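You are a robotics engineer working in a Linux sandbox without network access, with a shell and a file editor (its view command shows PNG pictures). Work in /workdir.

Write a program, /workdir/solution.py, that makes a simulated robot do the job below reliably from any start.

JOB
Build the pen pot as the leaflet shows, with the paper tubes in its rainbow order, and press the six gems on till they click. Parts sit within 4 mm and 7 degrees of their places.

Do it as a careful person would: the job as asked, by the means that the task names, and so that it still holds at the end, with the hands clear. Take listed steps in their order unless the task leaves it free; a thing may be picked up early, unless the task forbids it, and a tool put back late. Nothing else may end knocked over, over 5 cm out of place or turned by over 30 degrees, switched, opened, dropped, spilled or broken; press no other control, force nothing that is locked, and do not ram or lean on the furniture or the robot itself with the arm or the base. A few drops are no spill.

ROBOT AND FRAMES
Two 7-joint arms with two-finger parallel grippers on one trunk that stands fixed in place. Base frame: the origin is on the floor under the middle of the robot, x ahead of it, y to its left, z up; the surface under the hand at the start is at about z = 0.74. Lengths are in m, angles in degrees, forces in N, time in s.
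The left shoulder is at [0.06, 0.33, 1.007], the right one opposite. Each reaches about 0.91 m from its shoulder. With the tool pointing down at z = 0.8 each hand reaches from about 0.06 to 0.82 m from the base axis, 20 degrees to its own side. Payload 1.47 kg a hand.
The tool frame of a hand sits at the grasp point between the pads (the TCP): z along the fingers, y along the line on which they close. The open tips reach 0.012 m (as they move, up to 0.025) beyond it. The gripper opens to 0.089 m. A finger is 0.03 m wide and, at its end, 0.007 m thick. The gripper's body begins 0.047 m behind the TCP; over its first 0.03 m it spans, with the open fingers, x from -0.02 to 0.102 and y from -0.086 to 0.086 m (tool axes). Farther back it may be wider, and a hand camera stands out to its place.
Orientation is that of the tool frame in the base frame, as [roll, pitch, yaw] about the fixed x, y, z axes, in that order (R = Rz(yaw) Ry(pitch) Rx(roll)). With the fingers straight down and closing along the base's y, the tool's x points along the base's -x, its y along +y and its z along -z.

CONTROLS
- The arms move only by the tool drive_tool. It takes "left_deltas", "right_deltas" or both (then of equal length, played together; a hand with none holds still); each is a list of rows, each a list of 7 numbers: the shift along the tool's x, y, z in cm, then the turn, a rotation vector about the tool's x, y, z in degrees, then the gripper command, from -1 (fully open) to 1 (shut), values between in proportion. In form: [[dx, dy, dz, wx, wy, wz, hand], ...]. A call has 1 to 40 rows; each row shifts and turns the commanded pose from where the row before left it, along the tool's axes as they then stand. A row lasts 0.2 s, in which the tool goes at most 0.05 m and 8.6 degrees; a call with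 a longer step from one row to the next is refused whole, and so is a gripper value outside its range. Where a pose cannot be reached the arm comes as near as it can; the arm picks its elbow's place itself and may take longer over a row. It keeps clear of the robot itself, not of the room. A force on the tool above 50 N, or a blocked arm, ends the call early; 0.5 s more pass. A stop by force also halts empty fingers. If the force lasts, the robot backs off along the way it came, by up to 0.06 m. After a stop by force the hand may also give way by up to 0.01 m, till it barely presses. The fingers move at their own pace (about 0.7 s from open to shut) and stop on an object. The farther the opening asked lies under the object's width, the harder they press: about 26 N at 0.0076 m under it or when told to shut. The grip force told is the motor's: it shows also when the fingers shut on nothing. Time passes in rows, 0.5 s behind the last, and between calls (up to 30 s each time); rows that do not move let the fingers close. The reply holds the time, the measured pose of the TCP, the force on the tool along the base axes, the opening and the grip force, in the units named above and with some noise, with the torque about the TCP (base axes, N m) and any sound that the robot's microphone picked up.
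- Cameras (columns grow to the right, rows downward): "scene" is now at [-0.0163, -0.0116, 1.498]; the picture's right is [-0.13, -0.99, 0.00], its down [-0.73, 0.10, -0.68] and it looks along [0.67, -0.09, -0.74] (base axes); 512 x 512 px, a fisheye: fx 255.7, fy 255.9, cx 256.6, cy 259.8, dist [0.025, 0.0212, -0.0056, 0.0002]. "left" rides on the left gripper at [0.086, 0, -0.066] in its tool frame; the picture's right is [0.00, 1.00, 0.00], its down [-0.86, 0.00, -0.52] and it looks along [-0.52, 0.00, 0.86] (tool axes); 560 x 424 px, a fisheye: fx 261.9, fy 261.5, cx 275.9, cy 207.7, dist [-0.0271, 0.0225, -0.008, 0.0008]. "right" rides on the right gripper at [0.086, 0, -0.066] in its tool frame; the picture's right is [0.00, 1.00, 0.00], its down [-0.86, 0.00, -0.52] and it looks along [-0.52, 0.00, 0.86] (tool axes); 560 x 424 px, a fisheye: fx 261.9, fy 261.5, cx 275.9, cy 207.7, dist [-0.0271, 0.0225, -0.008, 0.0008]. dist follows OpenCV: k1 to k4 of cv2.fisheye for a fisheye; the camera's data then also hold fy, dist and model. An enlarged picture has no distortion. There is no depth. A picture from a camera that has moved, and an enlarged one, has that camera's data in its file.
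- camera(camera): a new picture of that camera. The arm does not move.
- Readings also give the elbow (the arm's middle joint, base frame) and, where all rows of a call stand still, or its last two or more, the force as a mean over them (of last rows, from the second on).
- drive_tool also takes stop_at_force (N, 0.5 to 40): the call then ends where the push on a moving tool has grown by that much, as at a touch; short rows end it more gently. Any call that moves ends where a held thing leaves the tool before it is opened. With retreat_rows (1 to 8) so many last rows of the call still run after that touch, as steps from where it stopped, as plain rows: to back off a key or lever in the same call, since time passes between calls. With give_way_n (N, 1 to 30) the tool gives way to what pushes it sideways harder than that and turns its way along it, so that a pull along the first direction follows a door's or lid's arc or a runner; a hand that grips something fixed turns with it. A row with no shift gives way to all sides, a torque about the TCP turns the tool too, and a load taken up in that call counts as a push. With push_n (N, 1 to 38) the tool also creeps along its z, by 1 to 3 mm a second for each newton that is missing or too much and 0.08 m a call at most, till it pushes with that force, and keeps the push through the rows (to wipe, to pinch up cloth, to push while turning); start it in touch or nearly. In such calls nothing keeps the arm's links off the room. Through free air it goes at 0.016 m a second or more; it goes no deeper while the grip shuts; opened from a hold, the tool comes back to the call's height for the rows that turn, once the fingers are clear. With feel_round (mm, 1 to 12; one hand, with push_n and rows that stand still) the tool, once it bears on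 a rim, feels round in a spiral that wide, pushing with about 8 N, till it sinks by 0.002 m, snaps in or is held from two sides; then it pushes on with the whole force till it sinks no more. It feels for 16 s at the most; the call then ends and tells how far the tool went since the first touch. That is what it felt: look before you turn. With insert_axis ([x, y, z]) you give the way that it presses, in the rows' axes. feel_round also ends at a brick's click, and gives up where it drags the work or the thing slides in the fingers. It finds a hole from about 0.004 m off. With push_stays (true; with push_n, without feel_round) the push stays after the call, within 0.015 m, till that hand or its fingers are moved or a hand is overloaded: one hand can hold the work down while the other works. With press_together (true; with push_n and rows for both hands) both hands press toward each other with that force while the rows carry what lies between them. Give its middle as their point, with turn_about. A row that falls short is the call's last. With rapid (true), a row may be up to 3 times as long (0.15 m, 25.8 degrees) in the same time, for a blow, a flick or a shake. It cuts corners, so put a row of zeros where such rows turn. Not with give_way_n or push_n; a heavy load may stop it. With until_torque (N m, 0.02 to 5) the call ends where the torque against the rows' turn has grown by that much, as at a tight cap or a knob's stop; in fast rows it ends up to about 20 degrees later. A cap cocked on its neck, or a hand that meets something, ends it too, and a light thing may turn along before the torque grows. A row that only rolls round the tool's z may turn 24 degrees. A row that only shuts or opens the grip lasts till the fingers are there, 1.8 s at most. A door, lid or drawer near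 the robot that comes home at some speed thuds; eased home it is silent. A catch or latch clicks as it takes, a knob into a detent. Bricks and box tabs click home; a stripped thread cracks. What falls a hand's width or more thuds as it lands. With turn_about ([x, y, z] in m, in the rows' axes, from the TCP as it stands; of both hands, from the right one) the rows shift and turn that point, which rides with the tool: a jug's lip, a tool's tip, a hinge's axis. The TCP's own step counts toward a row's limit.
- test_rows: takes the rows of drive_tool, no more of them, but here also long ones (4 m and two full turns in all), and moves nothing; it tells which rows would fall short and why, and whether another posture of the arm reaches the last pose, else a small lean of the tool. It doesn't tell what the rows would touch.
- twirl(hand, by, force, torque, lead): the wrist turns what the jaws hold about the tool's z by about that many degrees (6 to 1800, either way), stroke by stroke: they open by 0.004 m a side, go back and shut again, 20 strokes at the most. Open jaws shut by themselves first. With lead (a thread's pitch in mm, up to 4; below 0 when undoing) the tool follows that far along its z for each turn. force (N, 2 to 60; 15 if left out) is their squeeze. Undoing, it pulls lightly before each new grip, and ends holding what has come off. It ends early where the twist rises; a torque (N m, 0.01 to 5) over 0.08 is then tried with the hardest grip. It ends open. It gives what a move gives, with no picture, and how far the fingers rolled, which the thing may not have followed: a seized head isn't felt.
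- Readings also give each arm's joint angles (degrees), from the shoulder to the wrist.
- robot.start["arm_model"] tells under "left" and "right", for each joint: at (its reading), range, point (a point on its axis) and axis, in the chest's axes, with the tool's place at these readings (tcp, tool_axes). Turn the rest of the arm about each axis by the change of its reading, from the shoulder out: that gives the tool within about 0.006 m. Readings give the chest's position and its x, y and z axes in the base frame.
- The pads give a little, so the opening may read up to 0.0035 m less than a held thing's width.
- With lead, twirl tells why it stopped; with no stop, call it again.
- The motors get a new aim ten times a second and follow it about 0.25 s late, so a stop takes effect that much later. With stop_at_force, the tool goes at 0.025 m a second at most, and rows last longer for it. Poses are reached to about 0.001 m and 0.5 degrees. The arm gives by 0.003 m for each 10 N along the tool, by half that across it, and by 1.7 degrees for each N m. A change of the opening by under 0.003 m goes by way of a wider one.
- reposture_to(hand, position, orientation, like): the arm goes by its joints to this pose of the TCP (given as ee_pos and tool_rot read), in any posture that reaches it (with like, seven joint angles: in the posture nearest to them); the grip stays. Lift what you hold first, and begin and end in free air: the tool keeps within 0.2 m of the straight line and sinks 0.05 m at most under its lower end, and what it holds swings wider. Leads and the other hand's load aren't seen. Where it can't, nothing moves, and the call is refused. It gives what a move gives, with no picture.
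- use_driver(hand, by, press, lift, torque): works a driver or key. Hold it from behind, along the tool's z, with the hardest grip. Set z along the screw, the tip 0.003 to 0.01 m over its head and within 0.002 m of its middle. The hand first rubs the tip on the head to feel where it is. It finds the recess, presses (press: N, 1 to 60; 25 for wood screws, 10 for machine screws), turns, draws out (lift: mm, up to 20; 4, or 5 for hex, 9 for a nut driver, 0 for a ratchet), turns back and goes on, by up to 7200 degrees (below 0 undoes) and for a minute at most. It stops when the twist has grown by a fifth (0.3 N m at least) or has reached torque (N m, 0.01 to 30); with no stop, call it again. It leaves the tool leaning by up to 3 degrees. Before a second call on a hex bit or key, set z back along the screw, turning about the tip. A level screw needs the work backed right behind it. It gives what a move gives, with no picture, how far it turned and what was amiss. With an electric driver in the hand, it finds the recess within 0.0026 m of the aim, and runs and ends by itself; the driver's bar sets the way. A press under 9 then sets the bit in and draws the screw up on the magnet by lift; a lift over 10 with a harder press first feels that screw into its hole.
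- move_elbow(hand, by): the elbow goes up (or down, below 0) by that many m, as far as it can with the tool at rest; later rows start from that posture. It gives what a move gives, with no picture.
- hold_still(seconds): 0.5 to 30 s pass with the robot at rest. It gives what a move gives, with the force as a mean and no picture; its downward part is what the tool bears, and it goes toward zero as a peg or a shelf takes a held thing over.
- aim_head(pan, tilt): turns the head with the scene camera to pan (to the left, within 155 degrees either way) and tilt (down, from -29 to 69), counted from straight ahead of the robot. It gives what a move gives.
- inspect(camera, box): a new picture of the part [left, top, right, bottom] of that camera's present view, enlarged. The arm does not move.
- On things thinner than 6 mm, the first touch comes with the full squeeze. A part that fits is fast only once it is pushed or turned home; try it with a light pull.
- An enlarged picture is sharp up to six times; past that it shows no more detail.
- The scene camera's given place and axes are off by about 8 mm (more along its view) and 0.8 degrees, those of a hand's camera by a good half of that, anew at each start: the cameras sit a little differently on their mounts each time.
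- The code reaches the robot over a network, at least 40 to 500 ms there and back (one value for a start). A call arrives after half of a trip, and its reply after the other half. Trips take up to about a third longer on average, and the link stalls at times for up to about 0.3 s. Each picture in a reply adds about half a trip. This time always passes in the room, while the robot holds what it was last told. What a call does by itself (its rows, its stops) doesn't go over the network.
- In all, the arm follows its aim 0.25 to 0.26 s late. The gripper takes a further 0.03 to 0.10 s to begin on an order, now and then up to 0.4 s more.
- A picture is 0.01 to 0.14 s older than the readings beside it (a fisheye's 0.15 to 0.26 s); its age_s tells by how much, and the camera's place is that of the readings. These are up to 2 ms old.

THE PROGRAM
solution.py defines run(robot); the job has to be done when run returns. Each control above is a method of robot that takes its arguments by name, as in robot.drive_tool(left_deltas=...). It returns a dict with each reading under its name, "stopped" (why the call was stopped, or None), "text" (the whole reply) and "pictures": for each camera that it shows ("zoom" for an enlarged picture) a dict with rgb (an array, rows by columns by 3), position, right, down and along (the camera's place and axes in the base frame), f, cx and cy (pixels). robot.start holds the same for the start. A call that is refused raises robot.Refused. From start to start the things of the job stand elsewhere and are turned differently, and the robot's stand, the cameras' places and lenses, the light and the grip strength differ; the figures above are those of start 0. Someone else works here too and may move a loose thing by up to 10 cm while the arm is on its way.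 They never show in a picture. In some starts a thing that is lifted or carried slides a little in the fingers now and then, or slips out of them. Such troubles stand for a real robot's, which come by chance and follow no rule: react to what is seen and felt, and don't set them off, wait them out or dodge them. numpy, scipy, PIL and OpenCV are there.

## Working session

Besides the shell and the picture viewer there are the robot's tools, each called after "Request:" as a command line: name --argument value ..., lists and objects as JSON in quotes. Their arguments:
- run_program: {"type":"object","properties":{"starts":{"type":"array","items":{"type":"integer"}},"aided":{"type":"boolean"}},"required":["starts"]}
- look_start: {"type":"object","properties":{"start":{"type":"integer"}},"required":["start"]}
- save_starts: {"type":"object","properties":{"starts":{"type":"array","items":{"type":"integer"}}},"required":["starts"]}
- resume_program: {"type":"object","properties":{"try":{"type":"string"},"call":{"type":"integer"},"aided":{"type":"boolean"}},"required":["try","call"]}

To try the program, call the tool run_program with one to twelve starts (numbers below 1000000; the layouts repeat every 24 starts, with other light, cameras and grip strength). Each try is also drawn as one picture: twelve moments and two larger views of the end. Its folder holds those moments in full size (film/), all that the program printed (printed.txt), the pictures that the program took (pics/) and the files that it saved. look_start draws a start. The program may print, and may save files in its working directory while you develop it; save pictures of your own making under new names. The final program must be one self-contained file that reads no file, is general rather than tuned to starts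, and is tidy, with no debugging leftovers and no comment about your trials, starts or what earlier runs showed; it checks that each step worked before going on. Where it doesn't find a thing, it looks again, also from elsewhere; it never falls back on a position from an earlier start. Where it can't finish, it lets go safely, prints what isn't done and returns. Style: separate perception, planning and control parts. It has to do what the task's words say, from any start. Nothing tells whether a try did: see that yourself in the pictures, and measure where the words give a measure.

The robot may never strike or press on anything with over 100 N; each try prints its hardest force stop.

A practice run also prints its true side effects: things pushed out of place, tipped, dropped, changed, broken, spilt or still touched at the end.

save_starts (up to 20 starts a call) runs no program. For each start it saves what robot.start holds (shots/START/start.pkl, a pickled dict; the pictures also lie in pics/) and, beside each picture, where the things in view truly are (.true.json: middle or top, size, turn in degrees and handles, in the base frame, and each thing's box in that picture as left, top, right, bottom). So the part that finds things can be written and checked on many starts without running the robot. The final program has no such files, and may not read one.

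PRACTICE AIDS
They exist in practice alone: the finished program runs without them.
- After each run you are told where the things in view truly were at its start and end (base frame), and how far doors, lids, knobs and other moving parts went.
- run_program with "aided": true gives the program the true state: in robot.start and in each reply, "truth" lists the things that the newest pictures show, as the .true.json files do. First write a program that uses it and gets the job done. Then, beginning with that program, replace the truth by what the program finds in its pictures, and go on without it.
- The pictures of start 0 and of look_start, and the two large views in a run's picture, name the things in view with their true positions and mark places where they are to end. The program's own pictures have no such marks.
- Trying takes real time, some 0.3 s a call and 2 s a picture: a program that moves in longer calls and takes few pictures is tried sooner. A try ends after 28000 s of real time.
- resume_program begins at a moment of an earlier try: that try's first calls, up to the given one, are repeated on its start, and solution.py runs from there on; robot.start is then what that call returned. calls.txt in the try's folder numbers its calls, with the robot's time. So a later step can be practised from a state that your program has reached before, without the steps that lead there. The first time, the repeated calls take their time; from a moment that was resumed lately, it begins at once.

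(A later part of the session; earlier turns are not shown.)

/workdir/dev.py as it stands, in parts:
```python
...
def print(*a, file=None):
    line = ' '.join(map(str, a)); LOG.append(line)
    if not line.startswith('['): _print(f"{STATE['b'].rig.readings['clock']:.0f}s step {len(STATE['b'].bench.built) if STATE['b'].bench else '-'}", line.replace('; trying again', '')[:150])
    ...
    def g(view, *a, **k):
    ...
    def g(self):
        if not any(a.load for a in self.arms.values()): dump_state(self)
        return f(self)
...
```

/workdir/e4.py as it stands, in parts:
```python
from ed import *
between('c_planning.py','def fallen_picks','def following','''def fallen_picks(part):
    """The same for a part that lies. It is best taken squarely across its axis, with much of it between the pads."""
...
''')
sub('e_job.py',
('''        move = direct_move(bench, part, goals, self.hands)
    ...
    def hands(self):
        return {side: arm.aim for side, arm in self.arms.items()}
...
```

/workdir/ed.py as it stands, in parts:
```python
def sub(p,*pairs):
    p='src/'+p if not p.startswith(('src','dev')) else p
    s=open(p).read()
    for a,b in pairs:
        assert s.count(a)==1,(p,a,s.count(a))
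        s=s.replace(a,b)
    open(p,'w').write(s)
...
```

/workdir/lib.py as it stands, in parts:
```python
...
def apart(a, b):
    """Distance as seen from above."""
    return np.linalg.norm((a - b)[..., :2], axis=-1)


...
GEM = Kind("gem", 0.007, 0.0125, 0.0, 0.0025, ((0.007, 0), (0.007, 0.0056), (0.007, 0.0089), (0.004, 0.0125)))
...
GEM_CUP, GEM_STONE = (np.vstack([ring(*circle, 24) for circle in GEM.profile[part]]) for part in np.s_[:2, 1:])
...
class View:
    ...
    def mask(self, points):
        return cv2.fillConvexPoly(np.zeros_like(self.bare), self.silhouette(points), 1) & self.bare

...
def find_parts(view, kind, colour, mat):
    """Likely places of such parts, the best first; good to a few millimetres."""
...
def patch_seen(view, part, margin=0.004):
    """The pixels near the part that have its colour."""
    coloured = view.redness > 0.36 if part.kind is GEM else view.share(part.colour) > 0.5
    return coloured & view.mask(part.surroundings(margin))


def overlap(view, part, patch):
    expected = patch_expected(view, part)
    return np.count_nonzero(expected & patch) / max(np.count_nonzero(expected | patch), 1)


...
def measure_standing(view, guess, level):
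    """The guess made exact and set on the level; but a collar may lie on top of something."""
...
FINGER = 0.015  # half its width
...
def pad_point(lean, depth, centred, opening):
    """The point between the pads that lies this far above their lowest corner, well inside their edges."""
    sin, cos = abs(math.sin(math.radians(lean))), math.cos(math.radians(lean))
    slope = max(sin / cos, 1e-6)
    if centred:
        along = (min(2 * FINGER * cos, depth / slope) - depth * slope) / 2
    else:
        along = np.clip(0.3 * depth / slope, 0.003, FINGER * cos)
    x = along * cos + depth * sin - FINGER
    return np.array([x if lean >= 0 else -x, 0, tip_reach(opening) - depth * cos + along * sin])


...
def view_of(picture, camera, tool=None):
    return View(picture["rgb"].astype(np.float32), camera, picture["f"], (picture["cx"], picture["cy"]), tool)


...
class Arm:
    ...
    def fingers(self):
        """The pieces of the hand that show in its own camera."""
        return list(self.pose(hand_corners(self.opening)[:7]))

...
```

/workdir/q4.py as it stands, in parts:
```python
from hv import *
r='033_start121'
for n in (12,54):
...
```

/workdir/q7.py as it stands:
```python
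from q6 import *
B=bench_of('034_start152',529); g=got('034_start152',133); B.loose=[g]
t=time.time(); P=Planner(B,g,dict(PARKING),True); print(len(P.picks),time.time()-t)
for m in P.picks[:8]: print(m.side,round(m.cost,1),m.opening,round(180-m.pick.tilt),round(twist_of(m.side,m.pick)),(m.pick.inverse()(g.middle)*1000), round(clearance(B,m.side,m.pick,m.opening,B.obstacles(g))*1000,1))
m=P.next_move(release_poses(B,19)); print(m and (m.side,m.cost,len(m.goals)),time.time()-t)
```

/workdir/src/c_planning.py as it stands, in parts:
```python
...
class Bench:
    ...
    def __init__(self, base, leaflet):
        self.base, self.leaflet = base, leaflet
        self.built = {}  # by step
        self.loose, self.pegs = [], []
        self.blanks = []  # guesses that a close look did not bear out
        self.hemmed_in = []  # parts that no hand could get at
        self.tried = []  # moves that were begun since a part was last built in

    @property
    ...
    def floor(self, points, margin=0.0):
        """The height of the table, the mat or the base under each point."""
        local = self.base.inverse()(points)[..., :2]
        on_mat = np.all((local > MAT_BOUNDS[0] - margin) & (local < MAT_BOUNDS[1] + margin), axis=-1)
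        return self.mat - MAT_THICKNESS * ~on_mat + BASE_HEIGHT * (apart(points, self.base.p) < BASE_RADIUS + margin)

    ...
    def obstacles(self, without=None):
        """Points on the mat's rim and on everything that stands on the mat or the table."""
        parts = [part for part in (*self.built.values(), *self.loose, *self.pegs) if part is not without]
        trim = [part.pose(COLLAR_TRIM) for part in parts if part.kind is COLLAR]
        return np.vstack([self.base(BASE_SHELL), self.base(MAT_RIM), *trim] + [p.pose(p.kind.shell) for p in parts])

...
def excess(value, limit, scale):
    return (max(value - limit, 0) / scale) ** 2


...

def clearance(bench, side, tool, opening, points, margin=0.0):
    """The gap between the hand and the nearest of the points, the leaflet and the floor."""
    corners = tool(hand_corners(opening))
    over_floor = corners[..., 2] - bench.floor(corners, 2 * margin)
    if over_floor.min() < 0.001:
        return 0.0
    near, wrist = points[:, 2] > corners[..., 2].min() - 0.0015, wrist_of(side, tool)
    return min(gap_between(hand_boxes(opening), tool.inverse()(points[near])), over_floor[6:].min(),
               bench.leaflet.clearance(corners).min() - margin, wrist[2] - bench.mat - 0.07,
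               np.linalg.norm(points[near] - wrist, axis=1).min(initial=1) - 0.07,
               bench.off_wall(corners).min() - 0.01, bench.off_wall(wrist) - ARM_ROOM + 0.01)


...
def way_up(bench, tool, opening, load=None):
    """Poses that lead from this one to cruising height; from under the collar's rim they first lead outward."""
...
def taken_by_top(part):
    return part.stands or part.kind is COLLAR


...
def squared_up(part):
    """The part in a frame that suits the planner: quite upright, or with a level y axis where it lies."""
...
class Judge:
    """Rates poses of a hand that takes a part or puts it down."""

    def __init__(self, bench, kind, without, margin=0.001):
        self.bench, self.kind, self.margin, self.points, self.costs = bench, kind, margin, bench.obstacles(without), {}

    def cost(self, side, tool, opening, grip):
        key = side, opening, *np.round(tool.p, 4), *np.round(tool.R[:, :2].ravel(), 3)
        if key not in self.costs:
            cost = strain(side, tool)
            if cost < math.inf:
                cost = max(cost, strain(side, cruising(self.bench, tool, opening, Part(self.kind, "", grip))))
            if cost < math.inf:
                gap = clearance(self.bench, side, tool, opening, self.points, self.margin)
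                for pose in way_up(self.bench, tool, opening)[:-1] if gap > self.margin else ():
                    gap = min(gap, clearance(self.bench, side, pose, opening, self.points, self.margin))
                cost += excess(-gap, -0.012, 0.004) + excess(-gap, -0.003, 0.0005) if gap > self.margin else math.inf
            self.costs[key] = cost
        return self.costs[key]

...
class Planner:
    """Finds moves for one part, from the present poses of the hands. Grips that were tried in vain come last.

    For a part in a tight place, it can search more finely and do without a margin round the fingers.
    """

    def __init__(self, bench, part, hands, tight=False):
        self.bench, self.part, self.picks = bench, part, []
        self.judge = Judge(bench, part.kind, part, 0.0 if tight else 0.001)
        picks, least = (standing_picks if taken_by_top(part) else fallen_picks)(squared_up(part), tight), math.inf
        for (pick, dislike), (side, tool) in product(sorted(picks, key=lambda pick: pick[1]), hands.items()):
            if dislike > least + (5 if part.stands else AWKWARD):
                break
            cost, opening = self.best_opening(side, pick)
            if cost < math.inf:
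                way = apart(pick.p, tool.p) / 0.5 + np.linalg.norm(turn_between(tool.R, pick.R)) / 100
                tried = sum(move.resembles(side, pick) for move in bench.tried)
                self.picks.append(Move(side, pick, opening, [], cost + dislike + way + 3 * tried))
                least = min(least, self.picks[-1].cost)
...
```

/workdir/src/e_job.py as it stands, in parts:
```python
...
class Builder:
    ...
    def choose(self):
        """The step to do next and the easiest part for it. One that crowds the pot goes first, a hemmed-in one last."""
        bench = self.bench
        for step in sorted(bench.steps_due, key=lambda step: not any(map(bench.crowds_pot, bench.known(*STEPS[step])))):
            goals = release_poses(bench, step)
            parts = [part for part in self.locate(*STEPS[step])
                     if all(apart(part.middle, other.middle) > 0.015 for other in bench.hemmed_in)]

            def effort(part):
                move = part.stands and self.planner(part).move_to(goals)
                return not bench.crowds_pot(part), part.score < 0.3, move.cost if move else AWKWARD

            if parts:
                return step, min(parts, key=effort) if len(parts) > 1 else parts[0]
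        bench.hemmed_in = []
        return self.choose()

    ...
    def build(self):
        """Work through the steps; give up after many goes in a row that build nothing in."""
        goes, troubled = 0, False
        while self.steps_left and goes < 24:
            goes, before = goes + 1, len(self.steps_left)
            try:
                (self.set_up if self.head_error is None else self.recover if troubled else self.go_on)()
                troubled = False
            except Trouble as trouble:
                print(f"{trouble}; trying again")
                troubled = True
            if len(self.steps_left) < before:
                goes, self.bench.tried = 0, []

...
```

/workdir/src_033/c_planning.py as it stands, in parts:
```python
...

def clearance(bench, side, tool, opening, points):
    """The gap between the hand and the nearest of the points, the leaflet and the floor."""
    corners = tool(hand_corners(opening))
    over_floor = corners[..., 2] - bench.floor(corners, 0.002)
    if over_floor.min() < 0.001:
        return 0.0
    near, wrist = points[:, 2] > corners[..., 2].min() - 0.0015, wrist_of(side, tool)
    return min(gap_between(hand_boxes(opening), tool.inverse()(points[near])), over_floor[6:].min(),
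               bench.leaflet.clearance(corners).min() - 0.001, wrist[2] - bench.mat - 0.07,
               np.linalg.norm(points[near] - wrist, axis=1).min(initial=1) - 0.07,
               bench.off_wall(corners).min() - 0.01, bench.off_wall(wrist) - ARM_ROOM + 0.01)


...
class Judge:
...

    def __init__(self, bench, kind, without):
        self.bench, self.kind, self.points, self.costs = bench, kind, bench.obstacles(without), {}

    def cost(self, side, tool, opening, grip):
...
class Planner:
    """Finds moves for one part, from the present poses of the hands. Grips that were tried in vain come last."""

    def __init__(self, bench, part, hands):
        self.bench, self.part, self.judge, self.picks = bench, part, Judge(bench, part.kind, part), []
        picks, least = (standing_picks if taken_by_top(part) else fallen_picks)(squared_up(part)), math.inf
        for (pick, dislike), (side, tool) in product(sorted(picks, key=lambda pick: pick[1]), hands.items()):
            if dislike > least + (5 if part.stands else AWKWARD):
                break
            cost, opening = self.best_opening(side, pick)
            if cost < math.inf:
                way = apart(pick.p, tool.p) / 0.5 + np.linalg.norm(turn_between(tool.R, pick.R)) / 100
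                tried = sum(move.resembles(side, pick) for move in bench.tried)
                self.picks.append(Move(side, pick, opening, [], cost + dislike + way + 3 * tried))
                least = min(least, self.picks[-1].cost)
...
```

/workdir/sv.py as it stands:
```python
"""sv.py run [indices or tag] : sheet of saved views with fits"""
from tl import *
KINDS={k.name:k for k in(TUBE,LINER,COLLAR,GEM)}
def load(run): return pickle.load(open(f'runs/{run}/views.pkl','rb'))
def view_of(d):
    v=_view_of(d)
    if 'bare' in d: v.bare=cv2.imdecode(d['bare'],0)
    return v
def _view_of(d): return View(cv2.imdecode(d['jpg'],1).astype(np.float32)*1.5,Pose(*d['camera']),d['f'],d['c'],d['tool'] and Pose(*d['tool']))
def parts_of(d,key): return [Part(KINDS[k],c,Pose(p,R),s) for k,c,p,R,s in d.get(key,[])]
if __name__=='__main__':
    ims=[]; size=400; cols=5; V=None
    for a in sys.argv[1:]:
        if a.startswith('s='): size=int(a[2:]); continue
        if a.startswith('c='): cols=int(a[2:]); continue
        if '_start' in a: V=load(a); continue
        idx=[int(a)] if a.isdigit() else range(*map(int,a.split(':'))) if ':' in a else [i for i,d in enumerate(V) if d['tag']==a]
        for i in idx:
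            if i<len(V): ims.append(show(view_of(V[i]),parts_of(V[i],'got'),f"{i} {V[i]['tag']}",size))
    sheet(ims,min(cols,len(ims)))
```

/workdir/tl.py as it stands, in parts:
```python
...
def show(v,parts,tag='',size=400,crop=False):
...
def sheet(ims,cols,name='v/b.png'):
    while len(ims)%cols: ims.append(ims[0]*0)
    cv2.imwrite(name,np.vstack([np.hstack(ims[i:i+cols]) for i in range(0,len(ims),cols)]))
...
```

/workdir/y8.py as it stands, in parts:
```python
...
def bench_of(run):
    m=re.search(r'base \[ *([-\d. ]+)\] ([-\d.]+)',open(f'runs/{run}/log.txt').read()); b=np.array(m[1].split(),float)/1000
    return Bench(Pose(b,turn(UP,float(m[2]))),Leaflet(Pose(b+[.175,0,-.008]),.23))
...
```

```bash
cd /workdir && python - <<'E'
from ed import *
sub('c_planning.py',
('''    """Finds moves for one part, from the present poses of the hands. Grips that were tried in vain come last.

    For a part in a tight place, it can search more finely and do without a margin round the fingers.
    """

    def __init__(self, bench, part, hands, tight=False):
        self.bench, self.part, self.picks = bench, part, []
        self.judge = Judge(bench, part.kind, part, 0.0 if tight else 0.001)
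        picks, least = (standing_picks if taken_by_top(part) else fallen_picks)(squared_up(part), tight), math.inf
''','''    """Finds moves for one part, from the present poses of the hands. Grips that were tried in vain come last."""

    def __init__(self, bench, part, hands):
        self.bench, self.part, self.judge, self.picks = bench, part, Judge(bench, part.kind, part), []
        picks, least = (standing_picks if taken_by_top(part) else fallen_picks)(squared_up(part), bench.tight), math.inf
'''),
('''    def __init__(self, bench, kind, without, margin=0.001):
        self.bench, self.kind, self.margin, self.points, self.costs = bench, kind, margin, bench.obstacles(without), {}
''','''    def __init__(self, bench, kind, without):
        self.bench, self.kind, self.points, self.costs = bench, kind, bench.obstacles(without), {}
'''),
('''                gap = clearance(self.bench, side, tool, opening, self.points, self.margin)
                for pose in way_up(self.bench, tool, opening)[:-1] if gap > self.margin else ():
                    gap = min(gap, clearance(self.bench, side, pose, opening, self.points, self.margin))
                cost += excess(-gap, -0.012, 0.004) + excess(-gap, -0.003, 0.0005) if gap > self.margin else math.inf
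''','''                gap, least = clearance(self.bench, side, tool, opening, self.points), self.bench.margin
                for pose in way_up(self.bench, tool, opening)[:-1] if gap > least else ():
                    gap = min(gap, clearance(self.bench, side, pose, opening, self.points))
                cost += excess(-gap, -0.012, 0.004) + excess(-gap, -0.003, 0.0005) if gap > least else math.inf
'''),
('opening, points, margin=0.0):\n    """The gap','opening, points):\n    """The gap'),
('bench.floor(corners, 2 * margin)','bench.floor(corners, 2 * bench.margin)'),
('.min() - margin, wrist[2]','.min() - bench.margin, wrist[2]'),
('''        self.tried = []  # moves that were begun since a part was last built in
''','''        self.tight = False  # only such parts are left: grips are sought more finely, and with no margin
        self.tried = []  # moves that were begun since a part was last built in

    @property
    def margin(self):
        return 0.0 if self.tight else 0.001
'''))
sub('e_job.py',('        bench.hemmed_in = []\n','        bench.hemmed_in, bench.tight = [], True\n'),
('goes, self.bench.tried = 0, []','goes, self.bench.tried, self.bench.tight = 0, [], False'))
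E
./build.sh dev.py; sed -i 's/P=Planner(B,g,dict(PARKING),True)/B.tight=True; P=Planner(B,g,dict(PARKING))/' q7.py; python q7.py | head -3; ./fl.sh 034_start146 0 130 "." | cut -c1-200 | head -12; sed -n 1,30p runs/034_start146/calls.txt | tr '\n' ';'; ./fl.sh 034_start155 740 1070 "STEP|took|plan|again|>>|fallen|sight" | cut -c1-200
```

```text
20 20.517727851867676
right 21.0 0.028 0 168 [-10.   -0.3  18.2] 1.8
right 21.1 0.028 0 168 [-10.   -0.3  21.2] 1.8
[9.7 #9] v0 notice 20 
[19.3 #11] v1 notice 20 
reposture_to was refused: it found no way there; nothing moved
[48.7 #34] v2 notice 20 
[57.8 #36] v3 notice 20 
[101 #60] calib [72, 72, 72, 72, 60, 72, 72, 72, 71, 64] base [645 -54.7 748] -0.21 misfit 0.06 [(array([5.5, -1.8, -5.9]), array([3.6, -4.7, 4.7])), (array([0.3, 3.9, -6
[101 #60] v14 notice 20 
[101 #60] STEP 0 red tube foot[710 -194 748] top[710 -194 843] tilt 0.0 sc 0.88
[110 #63] v15 notice 20 
[110 #63] plan 0.0s picks 172 right cost 0.1 tool tilt 12 twist 18 direct
[113 #65] v16 sight red tube foot[710 -194 748] top[709 -194 843] tilt 0.3 sc 1.00 d_top[-1.2 1.3 0] 
[117 #67] took right twist 18 lean 12 open 0.0135 direct
1 1.3 s move_elbow;2 4.5 s reposture_to;3 5.6 s move_elbow;4 8.4 s reposture_to;5 9.7 s aim_head;6 9.8 s camera;7 10.1 s inspect;8 10.4 s inspect;9 10.6 s inspect;10 19.3 s drive_tool;11 19.5 s inspect;12 22.6 s drive_tool;13 22.8 s inspect;14 25.0 s drive_tool;15 25.2 s inspect;16 26.4 s move_elbow;17 29.3 s drive_tool;18 29.4 s inspect;19 33.7 s drive_tool;20 33.8 s inspect;21 38.2 s drive_tool;22 38.4 s inspect;23 39.6 s drive_tool;24 40.7 s drive_tool;25 43.5 s drive_tool;26 44.4 s drive_tool;27 45.4 s drive_tool;28 47.5 s reposture_to;29 48.7 s aim_head;30 48.9 s camera;[748 #383] >> ['heard: snap', ' 14 (left hand): touch
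[752 #387] STEP 18 gem foot[616 -78.5 748] top[616 -78.5 760] tilt 0.0 sc 1.00
[766 #392] plan 0.0s picks 17 right cost 6.8 tool tilt 48 twist 67 direct
[769 #394] v103 sight None 
[786 #402] v107 fallen x3 gem foot[616 -77.8 748] top[616 -77.8 761] tilt 0.4 sc 0.90 d_top[0.7 0.4 0.6] 
[786 #402] plan 0.0s picks 18 right cost 7.8 tool tilt 48 twist 67 direct
the fingers did not close on the gem as they should
[819 #421] STEP 18 gem foot[622 -62.9 748] top[622 -62.9 760] tilt 0.0 sc 0.43
[830 #423] plan 0.1s picks 3 right cost 12.9 tool tilt 48 twist 81 to tilts [0]
[838 #426] v111 sight None 
[858 #436] v115 fallen x3 gem foot[621 -61.2 748] top[621 -61.2 760] tilt 0.2 sc 0.76 d_top[-0.9 0.3 0.2] 
[858 #436] plan 0.1s picks 3 right cost 13.2 tool tilt 48 twist 80 to tilts [0]
[873 #441] took right twist 81 lean 48 open 0.0138 ASIDE
[887 #447] >> [' 19 (right hand): touch
[890 #450] v118 sight gem foot[516 -203 748] top[515 -203 760] tilt 3.7 sc 0.77 d_top[-0.2 0.9 6.5] 
[890 #450] STEP 18 gem foot[516 -203 748] top[515 -203 760] tilt 3.7 sc 0.77
[901 #453] plan 0.0s picks 332 right cost 0.5 tool tilt 0 twist 29 direct
[905 #455] v120 sight gem foot[515 -203 748] top[515 -203 760] tilt 0.0 sc 0.87 d_top[-0.6 -0.5 0] 
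[910 #457] took right twist 30 lean 0 open 0.0145 direct
[921 #463] >> ['heard: snap', ' 13 (right hand): touch
[930 #470] STEP 19 gem foot[475 -105 748] top[475 -105 760] tilt 0.0 sc 0.71
[942 #475] plan 0.6s picks 389 left cost 3.4 tool tilt 0 twist 16 direct
[947 #477] v125 sight None 
[970 #488] v129 fallen x3 gem foot[470 -100 755] top[480 -109 756] tilt 89.5 sc 0.80 d_top[3.9 -2.7 -4.5] 
[970 #488] plan 2.1s picks 2294 left cost 3.0 tool tilt 6 twist 6 to tilts [0, 15, 30]
[1007 #496] took left twist 6 lean -6 open 0.0146 ASIDE
[1018 #500] >> [' 15 (left hand): touch
[1021 #503] v131 sight gem foot[476 50 748] top[476 50 760] tilt 0.0 sc 0.78 d_top[1.1 4.7 -2.6] 
[1021 #503] STEP 19 gem foot[476 50 748] top[476 50 760] tilt 0.0 sc 0.78
[1028 #506] plan 0.5s picks 322 left cost 3.4 tool tilt 0 twist -26 direct
[1033 #508] v133 sight gem foot[476 49.9 748] top[476 49.9 760] tilt 0.0 sc 0.88 d_top[-0.6 0.6 0] 
[1041 #512] took left twist -26 lean 0 open 0.0141 direct
[1051 #518] >> ['heard: snap', ' 14 (left hand): touch
```

```bash
cd /workdir && sed -n '/786.* plan/,/STEP/p' runs/034_start155/log.txt | sed 's/  */ /g' | cut -c1-200; sed -n 403,412p runs/034_start155/calls.txt | tr '\n' ';'; python - <<'E'
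from tl import *
J=pickle.load(open('runs/034_start155/joints.pkl','rb'))
for n,s,p,R,q,e in J:
    if 402<=n<=409 or 437<=n<=443: print(n,s,p*1000,'tip',(p+R[:,2]*.025)*1000,R[:,1]*100,q)
E
python sv.py 034_start155 103 106 108 111 114 s=330 c=5
```

```text
[ 786.4 #402] plan 0.0s picks 18 right cost 7.8 tool tilt 48 twist 67 direct
the fingers did not close on the gem as they should; trying again
[ 811.2 #412] v108 ring [0.0, 0.0, 0.0, 0.0, 0.0, 0.0, 0.0, 0.0, 0.0, 0.0, 0.0, 0.0, 0.01, 0.69, 1.0, 1.0, 0.85, 0.74]
[ 819.1 #421] v109 notice 2 NEW gem[622.1 -62.9]:0.43 gem[ 478.5 -108.8]:0.16 GONE gem[ 475. -106.4]L:0.91
[ 819.1 #421] STEP 18 gem foot[622.1 -62.9 748. ] top[622.1 -62.9 760.5] tilt 0.0 yaw 0.0 sc 0.43
403 795.9 s drive_tool;404 796.1 s inspect;405 798.9 s drive_tool;406 800.2 s drive_tool;407 801.8 s drive_tool;408 803.3 s drive_tool;409 804.5 s drive_tool;410 807.2 s reposture_to;411 811.2 s drive_tool;412 811.4 s inspect;403 right [617.2 -89.6 809.7] tip [617.2 -70.9 793.1] [100.    0.1  -0.1] [11.6, 36.7, -2.2, 101.3, 65.7, 55.6, -126.6]
405 right [616.5 -89.7 779.6] tip [616.5 -71.  763. ] [100.    0.1  -0.1] [11.1, 40.3, -1.3, 100.5, 67.2, 54.0, -129.4]
406 right [616.4 -89.3 779.8] tip [616.4 -70.8 763. ] [100.    0.1  -0.1] [11.4, 40.2, -1.5, 100.6, 66.8, 53.6, -128.9]
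407 right [616.5 -89.4 780. ] tip [616.5 -70.9 763.2] [100.    0.1  -0.1] [11.4, 40.1, -1.5, 100.6, 66.8, 53.6, -128.9]
408 right [616.9 -90.6 927.1] tip [616.9 -72.1 910.3] [100.   -0.1   0.1] [13.2, 24.7, -5.1, 100.9, 58.8, 62.3, -114.2]
409 right [617.1 -86.9 987. ] tip [617.1 -68.4 970.2] [100.  -0.   0.] [13.2, 20.5, -5.3, 97.7, 55.5, 66.4, -107.5]
437 right [625.5 -71.5 810.2] tip [620.7 -53.5 793.5] [96.7 25.5 -0.1] [-0.4, 45.9, 14.0, 87.1, 44.2, 61.6, -121.5]
439 right [624.  -73.5 778.7] tip [619.2 -55.5 762. ] [96.7 25.5 -0.1] [-0.5, 49.1, 14.2, 86.9, 44.4, 59.5, -123.8]
440 right [624.  -73.4 778.8] tip [619.1 -55.5 762.1] [96.5 26.3 -0.1] [-0.5, 49.4, 14.1, 86.4, 44.0, 60.0, -123.8]
441 right [624.  -73.4 778.9] tip [619.1 -55.5 762.2] [96.5 26.3 -0.1] [-0.5, 49.4, 14.2, 86.4, 44.0, 60.0, -123.8]
442 right [ 515.5 -219.9  926.6] tip [ 515.5 -201.3  909.9] [100.   -0.   -0.1] [-16.0, 7.0, 10.1, 124.3, 52.0, 66.9, -125.3]
```

View /workdir/v/b.png

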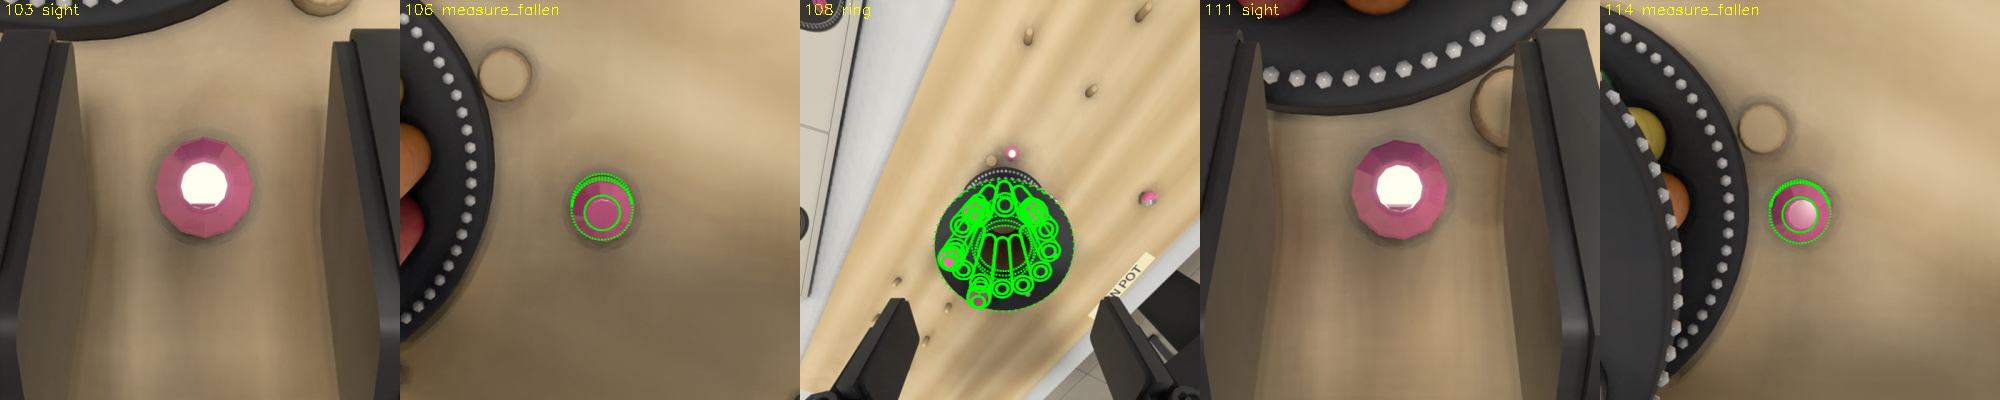

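```bash
cd /workdir && sed -n 426,720p src/b_perception.py; cat y8.py
```

```text
def outline(view, part):
    """Points of the part, in its own frame, where the view should show an edge, and the edges' normals."""
    kind, pose = part.kind, part.pose
    eye = pose.inverse()(view.camera.p)
    off_axis = math.hypot(eye[0], eye[1]) + 1e-9
    outward = ring(1.0, 0, 60)
    profile = np.array([(kind.socket, 0), *kind.profile, (kind.bore, kind.height)])
    faces = unit(np.diff(profile, axis=0)[:, ::-1] * (1, -1))
    facing = [(n[0] * (outward @ eye - r) + n[1] * (eye[2] - h)) / np.linalg.norm(eye - h * UP)
              for n, (r, h) in zip(faces, profile)]
    points, tangents = [], []
    for i, (r, h) in enumerate(profile):
        seen = np.max(facing[max(i - 1, 0):i + 1], axis=0) > (0.3 if r in (kind.bore, kind.socket) else 0.0)
        if r:
            points.append(r * outward[seen] + h * UP)
            tangents.append(np.cross(UP, outward[seen]))
    for n, (r0, h0), (r1, h1) in zip(faces[1:-1], profile[1:], profile[2:]):
        grazing = (r0 - n[1] / n[0] * (eye[2] - h0)) / off_axis
        for side in (-1, 1) if abs(grazing) < 0.9 else ():
            way = toward(heading(eye) + side * math.degrees(math.acos(grazing)))
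            count = min(30, round(6 * (h1 - h0) / kind.radius)) + 2
            points.append(np.linspace(r0 * way + h0 * UP, r1 * way + h1 * UP, count)[1:-1])
            tangents.append(np.tile(unit((r1 - r0) * way + (h1 - h0) * UP), (count - 2, 1)))
    points, tangents = np.vstack(points), np.vstack(tangents)
    pixels = view.project(pose(points))
    normals = unit(view.project(pose(points + 1e-4 * tangents)) - pixels)[:, ::-1] * (1, -1)
    return points[view.shows(pixels)], normals[view.shows(pixels)]


def edge_strength(view, kind, pixels, normals):
    step = sample(view.tones, pixels + 1.5 * normals, np.nan) - sample(view.tones, pixels - 1.5 * normals, np.nan)
    return np.nan_to_num(np.linalg.norm(step if kind is GEM else step[..., :3], axis=-1))


def nearest_edges(view, kind, pixels, normals, span):
    """For each point, the way along its normal to the clearest edge near it, and that edge's strength."""
    ways = np.arange(-math.ceil(span) - 1, math.ceil(span) + 1.1, 0.5)
    strength = edge_strength(view, kind, pixels[:, None] + ways[:, None] * normals[:, None], normals[:, None])
    crest = (strength[:, 1:-1] >= strength[:, :-2]) & (strength[:, 1:-1] > strength[:, 2:])
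    best = (np.sqrt(strength[:, 1:-1]) * crest * np.exp(-0.5 * (ways[1:-1] / span) ** 2)).argmax(axis=1)
    rows = np.arange(len(best))
    before, here, after = (strength[rows, best + k] for k in range(3))
    fine = np.clip(0.5 * (before - after) / (before - 2 * here + after - 1e-9), -1, 1)
    return ways[best + 1] + 0.5 * fine, here * crest[rows, best]


def edge_support(view, part):
    """The share of the part's outline along which the picture has an edge."""
    points, normals = outline(view, part)
    if len(points) < 20:
        return 0.0
    tolerance = 0.7 + 0.0003 * view.scale(part.middle)
    ways, strength = nearest_edges(view, part.kind, view.project(part.pose(points)), normals, 2 * tolerance)
    return float(np.mean(ramp(strength, 0.3, 0.3) * (np.abs(ways) < tolerance)))


def shift_onto_edges(view, part, steps):
    """The part after that one of the shifts which lays its outline on the most edges."""
    points, normals = outline(view, part)
    if len(points) < 20:
        return part
    pixels = view.project(part.pose(points) + steps[:, None])
    scores = np.sqrt(np.minimum(edge_strength(view, part.kind, pixels, normals), 2)).mean(axis=1)
    return part.at(part.pose.shifted(steps[scores.argmax()]))


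def stud_glints(view, collar):
    return glints(view, 0.005, collar.top) if collar.kind is COLLAR else np.zeros((0, 2))


def stud_votes(view, collar, dots):
    """How many of the collar's studs lie on the dots, less the two that must show at least if its top is in view."""
    if collar.kind is not COLLAR or unit(view.camera.p - collar.top) @ collar.pose.axis < 0.15:
        return 0.0
    misses = apart(view.project(collar.pose(STUD_GLINTS))[:, None], dots).min(axis=1, initial=1000)
    return np.exp(-(misses / (0.003 * view.scale(collar.top))) ** 2).sum() - 2


def turned_to_studs(views, collar):
    """The collar turned about its axis until its studs lie on those in the pictures."""
    dots = [stud_glints(view, collar) for view in views]
    trials = [collar.at(collar.pose @ Pose(R=turn(UP, angle))) for angle in sorted(range(-30, 30), key=abs)]
    return max(trials, key=lambda trial: sum(stud_votes(view, trial, its) for view, its in zip(views, dots)))


def match_outline(view, part, dots, span):
    """Pair the part's outline with the edges within about span of it, and its studs with the dots near them.

    Returns a function that gives the misfits of a pose, and how far each of them is to be trusted.
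    """
    points, normals = outline(view, part)
    if len(points) < 20:
        return lambda pose: np.zeros(1), np.zeros(1)
    pixels, scale = view.project(part.pose(points)), view.scale(part.middle)
    ways, strength = nearest_edges(view, part.kind, pixels, normals, 1 + span * scale)
    edges = pixels + ways[:, None] * normals
    studs, pairs = np.nonzero(apart(view.project(part.pose(STUD_GLINTS))[:, None], dots) < 0.003 * scale)

    def misfit(pose):
        return np.r_[dot(view.project(pose(points)) - edges, normals)[:, 0],
                     (view.project(pose(STUD_GLINTS[studs])) - dots[pairs]).ravel()] / (0.5 + 0.2 * span * scale)

    return misfit, np.r_[0.2 * ramp(strength, 0.3, 0.4), np.ones(2 * len(studs))]


def fit_outline(views, part, play, axes=np.eye(3), pivot=None, prior=None):
    """Fit the part's pose to the pictures. It may leave the prior by about play: three shifts, three turns."""
    prior = prior or part.pose
    pivot = prior((0, 0, part.kind.height / 2)) if pivot is None else pivot
    play = np.maximum(play, 1e-6)
    spin = part.pose.R @ prior.R.T
    x = np.r_[(part.pose.p - pivot - spin @ (prior.p - pivot)) @ axes, turn_between(np.eye(3), spin) @ axes] / play
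    dots = [stud_glints(view, part) for view in views]
    for span in (0.0012, 0.0009, 0.0006, 0.0004, 0.0004):
        misfits, trust = zip(*(match_outline(view, part, its_dots, span) for view, its_dots in zip(views, dots)))
        x = robust_fit(lambda x: np.concatenate([misfit(prior.nudged(x * play, axes, pivot)) for misfit in misfits]),
                       x, np.concatenate(trust), 2)
        part = part.at(prior.nudged(x * play, axes, pivot))
    return replace(part, score=np.mean([edge_support(view, part) for view in views]))


def measure_at(view, guess, play, span=0.004):
    """The part that lies within about span of the guess, seen from above."""
    count = round(span / 0.0004)
    part = shift_onto_edges(view, guess, np.mgrid[-count:count + 1, -count:count + 1, :1].reshape(3, -1).T * 0.0004)
    return fit_outline([view], turned_to_studs([view], part), play)


def shows_colour(view, part):
    """Whether the part's top has its colour in the picture."""
    kind = part.kind
    face = ring((kind.radius + kind.bore) / 2, kind.height, 24)
    return sample(view.share(part.colour), view.project(part.pose(face))).mean() > 0.25


def patch_expected(view, part):
    """The pixels at which the part would show its colour. A gem is a pink stone on a metal cup with a hole."""
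    if part.kind is not GEM:
        return view.mask(part.hull)
    pink = view.mask(part.pose(GEM_STONE))
    if part.pose.inverse()(view.camera.p)[2] < GEM_CUP[-1, 2]:
        mouth, bottom = map(view.mask, part.pose(GEM_SOCKET))
        pink = pink & (1 - view.mask(part.pose(GEM_CUP))) | mouth & bottom
    return pink


def patch_seen(view, part, margin=0.004):
    """The pixels near the part that have its colour."""
    coloured = view.redness > 0.36 if part.kind is GEM else view.share(part.colour) > 0.5
    return coloured & view.mask(part.surroundings(margin))


def overlap(view, part, patch):
    expected = patch_expected(view, part)
    return np.count_nonzero(expected & patch) / max(np.count_nonzero(expected | patch), 1)


def way_onto(patch, target, grain=3):
    """The shift, in pixels, that lays most of the one patch on the other."""
    coarse, corners = [], []
    for image in (patch, target):
        x, y, width, height = cv2.boundingRect(image)
        cut = np.pad(image[y:y + height, x:x + width], (0, grain)).astype(np.float32)
        coarse.append(cv2.resize(cut, None, fx=1 / grain, fy=1 / grain, interpolation=cv2.INTER_AREA))
        corners.append(np.array([x, y]))
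    common = correlate(coarse[1], coarse[0], method="fft")
    best = np.argwhere(common > 0.9 * common.max()).mean(axis=0) - coarse[0].shape + 1
    return corners[1] - corners[0] + grain * best[::-1]


def onto_patches(views, patches, part):
    """The part shifted until the colour that it would show lies on the patches, and rated by the overlap.

    One view cannot tell how high it lies; then it keeps its level.
    """
    for _ in range(2):
        weights, pull = np.diag([1e-6, 1e-6, 1e-3]), np.zeros(3)
        for view, patch in zip(views, patches):
            expected, ray = patch_expected(view, part), unit(part.middle - view.camera.p)
            if expected.any() and patch.any():
                across = np.eye(3) - np.outer(ray, ray)
                weights = weights + across
                pull += across @ view.camera.R[:, :2] @ way_onto(expected, patch) / view.scale(part.middle)
        part = part.at(part.pose.shifted(np.linalg.solve(weights, pull)))
    return replace(part, score=np.mean([overlap(view, part, patch) for view, patch in zip(views, patches)]))


def main_patch(view, like):
    """The larger patches of the part's colour, as far round it as it would reach if it had fallen over."""
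    patch = patch_seen(view, like, 0.8 * (like.kind.radius + like.kind.height)).astype(np.uint8)
    _, labels, stats, _ = cv2.connectedComponentsWithStats(patch)
    areas = stats[1:, cv2.CC_STAT_AREA]
    return patch & np.isin(labels, 1 + np.flatnonzero(areas > areas.max(initial=0) / 4))


def measure_fallen(views, like):
    """The part that lies near this one in any attitude, from views from several sides; None if there is none."""
    kind, parts, patches = like.kind, [like], [main_patch(view, like) for view in views]
    for margin, spread in ((0.015, 0), (0.006, 0.1), (0.003, 0.04)):
        axes = [(part, unit(part.pose(way) - part.pose.p)) for part in parts for way in (UP, *ring(spread, 1, 8))]
        trials = [part_about(kind, like.colour, part.middle, axis)
                  for part, axis in (axes if spread else product(parts, ALL_WAYS))]
        parts = sorted((onto_patches(views, patches, trial) for trial in trials), key=lambda part: -part.score)[:4]
        patches = [patch_seen(view, parts[0], margin) for view in views]
    if kind in (LINER, COLLAR):  # only the edges tell the chamfered end, and only the studs the top
        parts = parts[:2] + [onto_patches(views, patches, part.end_for_end()) for part in parts[:2]]
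    fits = [fit_outline(views, turned_to_studs(views, part), [0.003] * 3 + [5] * 3) for part in parts]
    part = max(fits, key=lambda fit: fit.score + sum(stud_votes(v, fit, stud_glints(v, fit)) for v in views) / 20)
    if part.score < 0.5 or parts[0].score < 0.35:
        return None
    return part.end_for_end() if kind is TUBE and part.pose.tilt > 90 else part


def on_floor(camera, part, level):
    """The part moved along the line of sight until it rests on this level."""
    ray = part.middle - camera.p
    return part.at(part.pose.shifted(ray * (level - part.lowest) / ray[2]))


def measure_standing(view, guess, level):
    """The guess made exact and set on the level; but a collar may lie on top of something."""
    rise, lean, spin = (0.006, 5, 10) if guess.kind is COLLAR else (0, 2, 0)
    if guess.kind is GEM:
        guess = onto_patches([view], [patch_seen(view, guess)], guess)
    part = measure_at(view, guess, [0.01, 0.01, rise, lean, lean, spin], 0.0012 if guess.kind is GEM else 0.004)
    if part.lowest > level + 0.006:
        return part
    part = on_floor(view.camera, part, level)
    if part.kind is not TUBE and part.pose.tilt < 2.5:
        part, lean = part.at(Pose(part.pose.p, tipped_to(part.pose.axis).T @ part.pose.R)), 0
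        part = part.at(part.pose.shifted((level - part.lowest) * UP))
    return fit_outline([view], part, [0.01, 0.01, 0.001 * (lean > 2), lean, lean, spin])


def right_way_up(view, part):
    """Whether a liner shows its mouth, a dark hollow within a brighter rim, and a collar its studs."""
    if part.kind is LINER:
        hollow, rim = (sample(view.hsv[2], view.project(part.pose(ring(r, LINER.height)))) for r in (0.014, 0.0198))
        return np.percentile(hollow, 30) < 0.52 * np.median(rim)
    return stud_votes(view, part, stud_glints(view, part)) >= 0


def borne_out(view, part):
    """Whether the picture leaves no doubt that the part stands just so."""
    if part.kind is GEM and overlap(view, part, patch_seen(view, part)) < 0.8:
        return False
    return part.score > (0.55 if part.kind is COLLAR else 0.6) and right_way_up(view, part)


def sight(view, like, ground):
    """The part of this kind and colour that stands about where it was thought to be, or None.

    ground gives the height on which things rest at points; near a step in it, both levels are tried.
    """
    find, parts = find_standing if like.kind in (TUBE, LINER) else find_parts, []
    for level in np.unique(ground(like.middle + ring(0.02))):
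        near = [guess for guess in find(view, like.kind, like.colour, level)
                if guess.score > 0.1 and apart(guess.middle, like.middle) < 0.025]
        if near:
            guess = min(near, key=lambda guess: apart(guess.middle, like.middle) / 0.1 - guess.score)
            part = measure_standing(view, guess, level)
            if level in ground(part.pose.p + ring(0.004)) and borne_out(view, part):
                parts.append(part)
    return max(parts, key=lambda part: part.score, default=None)


def measure_held(view, part, pivot):
    """A part between the fingers. It is taken to sit as before, unless the picture speaks clearly against that.

    It may have slid up or down, or turned about the pivot between the pads. A shift along the line of sight
    would hardly show, so none is looked for.
    """
    axes = view.tool.R
    level = np.column_stack([np.cross(axes[:, 1], -UP), axes[:, 1], -UP])
    spin = 2 if part.kind is COLLAR else 0.3
    firm = fit_outline([view], part, [0.0007, 0.0005, 0.0003, spin, max(spin, 0.7), spin], axes, pivot)
    doubt = 0.14 if part.kind is GEM else 0.06  # a gem's circles lie so close that a wrong fit finds edges too
    if firm.score > 1 - 1.5 * doubt:
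        return firm
    sinking = np.arange(-0.012, 0.006, 0.0005)[:, None] * UP
    trials = [shift_onto_edges(view, part.at(part.pose.nudged(np.r_[0, 0, 0, 0, angle, 0], axes, pivot)), sinking)
              for angle in np.linspace(-1, 1, 13) * (30 if part.kind is GEM else 12)]
    sunk = fit_outline([view], trials[6], [0.0005, 0.0005, 0.005, spin, 2, spin], level, pivot, part.pose)
    trials.sort(key=lambda trial: -edge_support(view, trial))
    turned = max((fit_outline([view], trial, [0.0005, 0.0005, 0.005, spin, 10, spin], level, pivot, part.pose)
                  for trial in trials[:3]), key=lambda trial: trial.score)
    return max((firm, 0), (sunk, doubt / 2), (turned, doubt), key=lambda way: way[0].score - way[1])[0]
from sv import *
import glob,re
def bench_of(run):
    m=re.search(r'base \[ *([-\d. ]+)\] ([-\d.]+)',open(f'runs/{run}/log.txt').read()); b=np.array(m[1].split(),float)/1000
    return Bench(Pose(b,turn(UP,float(m[2]))),Leaflet(Pose(b+[.175,0,-.008]),.23))
if __name__=='__main__':
  for r in sorted(glob.glob('runs/022_*')+glob.glob('runs/020_*')):
    V=load(r[5:]); B=bench_of(r[5:]); out=[]; n_=0
    for i,d in enumerate(V):
        if d['tag']=='sight':
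            v=view_of(d); l=parts_of(d,'like')[0]; g=(parts_of(d,'got') or [None])[0]; n=sight(v,l,B.ground); n_+=1
            if (g is None)!=(n is None) or (g and (np.linalg.norm(n.top-g.top)>.0007 or n.score<g.score-.08)): out.append(f"{i} {l}: {g and (g.top*1000, round(g.score,2))} -> {n and (n.top*1000, round(n.score,2))}")
    print(r[5:],n_,*out,sep='\n   ' if out else ' ')
```

```bash
cd /workdir && cat > q8.py <<'E'
from y8 import *
ims=[]
for r in sorted(glob.glob('runs/03[234]_*')):
    if r.endswith('033_start121'): continue
    V=load(r[5:]); B=bench_of(r[5:])
    for i,d in enumerate(V):
        if d['tag']=='sight' and not d['got'] and d['like'][0][0]=='gem':
            v=view_of(d); l=parts_of(d,'like')[0]; g=[x for x in find_parts(v,GEM,'pink',B.mat) if apart(x.middle,l.middle)<.025]
            if not g: continue
            p=measure_standing(v,g[0],float(B.floor(g[0].middle))); m=v.mask(p.pose(GEM_STONE))>0; w=v.rgb.min(axis=2)[m]
            o=overlap(v,p,patch_seen(v,p))
            if o>.55: print(r[5:],i,f'sc {p.score:.2f} ov {o:.2f} white {np.percentile(w,[70,80,90,97]).round()}'); ims.append(show(v,[],f'{r[-3:]} {i}',150))
sheet(ims,10)
E
python q8.py
```

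```text
032_start100 108 sc 0.53 ov 0.66 white [ 76.  92. 106. 118.]
032_start101 101 sc 0.50 ov 0.87 white [ 70.  74. 144. 213.]
032_start104 106 sc 0.44 ov 0.66 white [ 54.  57. 100. 116.]
032_start104 112 sc 0.64 ov 0.75 white [ 88. 208. 208. 208.]
032_start107 112 sc 0.48 ov 0.71 white [ 62.  69.  99. 179.]
033_start122 116 sc 0.40 ov 0.69 white [ 56.  66.  90. 116.]
033_start122 122 sc 0.69 ov 0.74 white [ 92. 255. 256. 258.]
033_start124 116 sc 0.56 ov 0.68 white [ 84.  99. 108. 120.]
033_start125 99 sc 0.67 ov 0.75 white [ 78. 238. 240. 240.]
033_start125 104 sc 0.65 ov 0.75 white [ 78. 238. 240. 240.]
033_start128 112 sc 0.66 ov 0.78 white [ 72. 158. 214. 228.]
033_start129 110 sc 0.52 ov 0.80 white [ 75. 134. 228. 234.]
033_start131 109 sc 0.47 ov 0.68 white [ 68.  76. 108. 201.]
034_start148 98 sc 0.48 ov 0.69 white [ 74.  86. 100. 112.]
034_start149 102 sc 0.52 ov 0.76 white [ 80. 158. 222. 224.]
034_start155 103 sc 0.51 ov 0.76 white [ 80. 236. 237. 237.]
034_start155 111 sc 0.50 ov 0.76 white [ 81. 214. 237. 237.]
034_start155 125 sc 0.47 ov 0.89 white [51. 56. 58. 76.]
```

View /workdir/v/b.png

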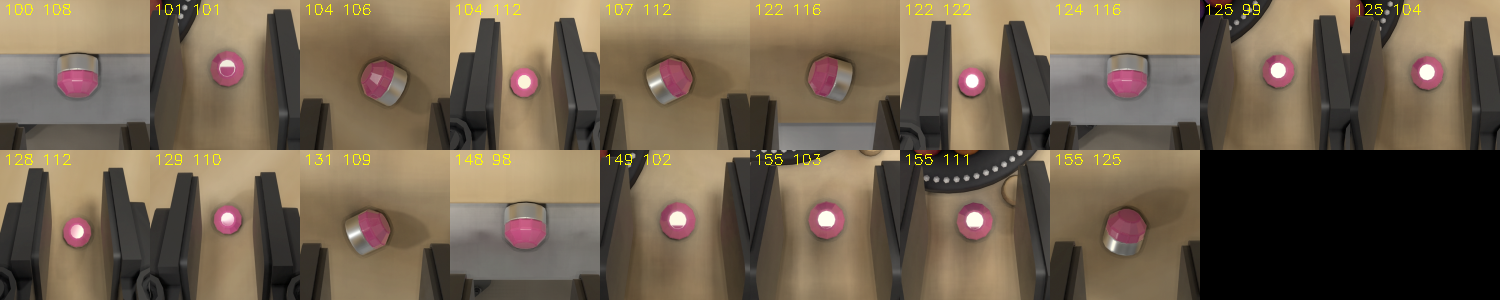

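```bash
cd /workdir && python - <<'E'
from ed import *
sub('c_planning.py',('''    if centred:
        along = (min(2 * FINGER * cos, depth / slope) - depth * slope) / 2
    else:
        along = np.clip(0.3 * depth / slope, 0.003, FINGER * cos)
''','''    along = (min(2 * FINGER * cos, depth / slope) - depth * slope) / 2
    if not centred:
        along = min(0.3 * depth / slope, FINGER * cos, along + 0.0015)
'''))
E
./build.sh dev.py; python - <<'E'
from lib import *
for d in (.007,.012):
    print([ (l,(pad_point(l,d,False,.014)*1000).round(1)[[0,2]].tolist()) for l in (-24,0,12,30,36,42,48)])
E
XS="[160,140,120,100,80,60,40,0,-40,-60,-80]" YS="[110,85,70,60,30,0,-30,-60,-70,-85,-110]" python cov.py gem 0 0 .595 -.005 45 > o1.txt; cp src_033/c_planning.py /tmp/old_c.py; cat src_033/a_kit.py src_033/b_perception.py src_033/c_planning.py src_033/d_control.py > lib_old.py;  LIB=lib_old XS="[160,140,120,100,80,60,40,0,-40,-60,-80]" YS="[110,85,70,60,30,0,-30,-60,-70,-85,-110]" python cov.py gem 0 0 .595 -.005 45 > o2.txt; paste o1.txt o2.txt
```

```text
[(-24, [7.8, 20.7]), (0, [0.0, 18.2]), (12, [-3.9, 20.4]), (30, [-8.4, 21.0]), (36, [-8.5, 21.2]), (42, [-8.7, 21.5]), (48, [-9.3, 21.1])]
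[(-24, [2.7, 17.5]), (0, [0.0, 13.2]), (12, [1.8, 16.5]), (30, [-3.6, 17.9]), (36, [-3.9, 18.4]), (42, [-4.9, 18.1]), (48, [-5.9, 17.3])]
       110   85   70   60   30    0  -30  -60  -70  -85 -110	       110   85   70   60   30    0  -30  -60  -70  -85 -110
  160    .    .    .    .    .    .    .    .    .    .    .	  160  35r  17r    .    .    .    .    .    .    .  17l    .
  140  11l  15l  15l  18l  18l  19r  18r  18r  15r  15r  11r	  140  11l  15l  15l  18l  18l  19r  18r  18r  15r  15r  11r
  120   1l   1l   2l   2l   2l   3r   2r   2r   1r   1r   1r	  120   1l   1l   2l   2l   2l   3r   2r   2r   1r   1r   1r
  100   1l   1l   2l   2l   5l   8r   5r   2r   2r   1r   1r	  100   1l   1l   2l   2l   5l   8r   5r   2r   2r   1r   1r
   80   1l   1l   3l   3l   5l    .   5r   3r   3r   1r   1r	   80   1l   1l   3l   3l   5l    .   5r   3r   3r   1r   1r
   60   2l   3l   4l   6l    .    .    .   6r   4r   3r   2r	   60   2l   3l   4l   6l    .    .    .   6r   4r   3r   2r
   40   3l   4l   5l   7l    #    #    #   7r   5r   4r   3r	   40   3l   4l   5l   7l    #    #    #   7r   5r   4r   3r
    0   3l   5l   6l  12l    #    #    #  12r   6r   5r   3r	    0   3l   5l   6l  10l    #    #    #  10r   6r   5r   3r
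  -40   1l   4l   6l  11l    #    #    #  11r   6r   4r   1r	  -40   1l   4l   6l  10l    #    #    #  10r   6r   4r   1r
  -60   1l   3l   5r   7r  15r    .  15l   7l   5l   3r   1r	  -60   1l   3l   5r   7r  15r  31l  15l   7l   5l   3r   1r
  -80   1l   1l   3l   4l   6l   9r   6r   4r   3r   1r   1r	  -80   1l   1l   3l   4l   6l   9r   6r   4r   3r   1r   1r
1.22s each	1.23s each
```

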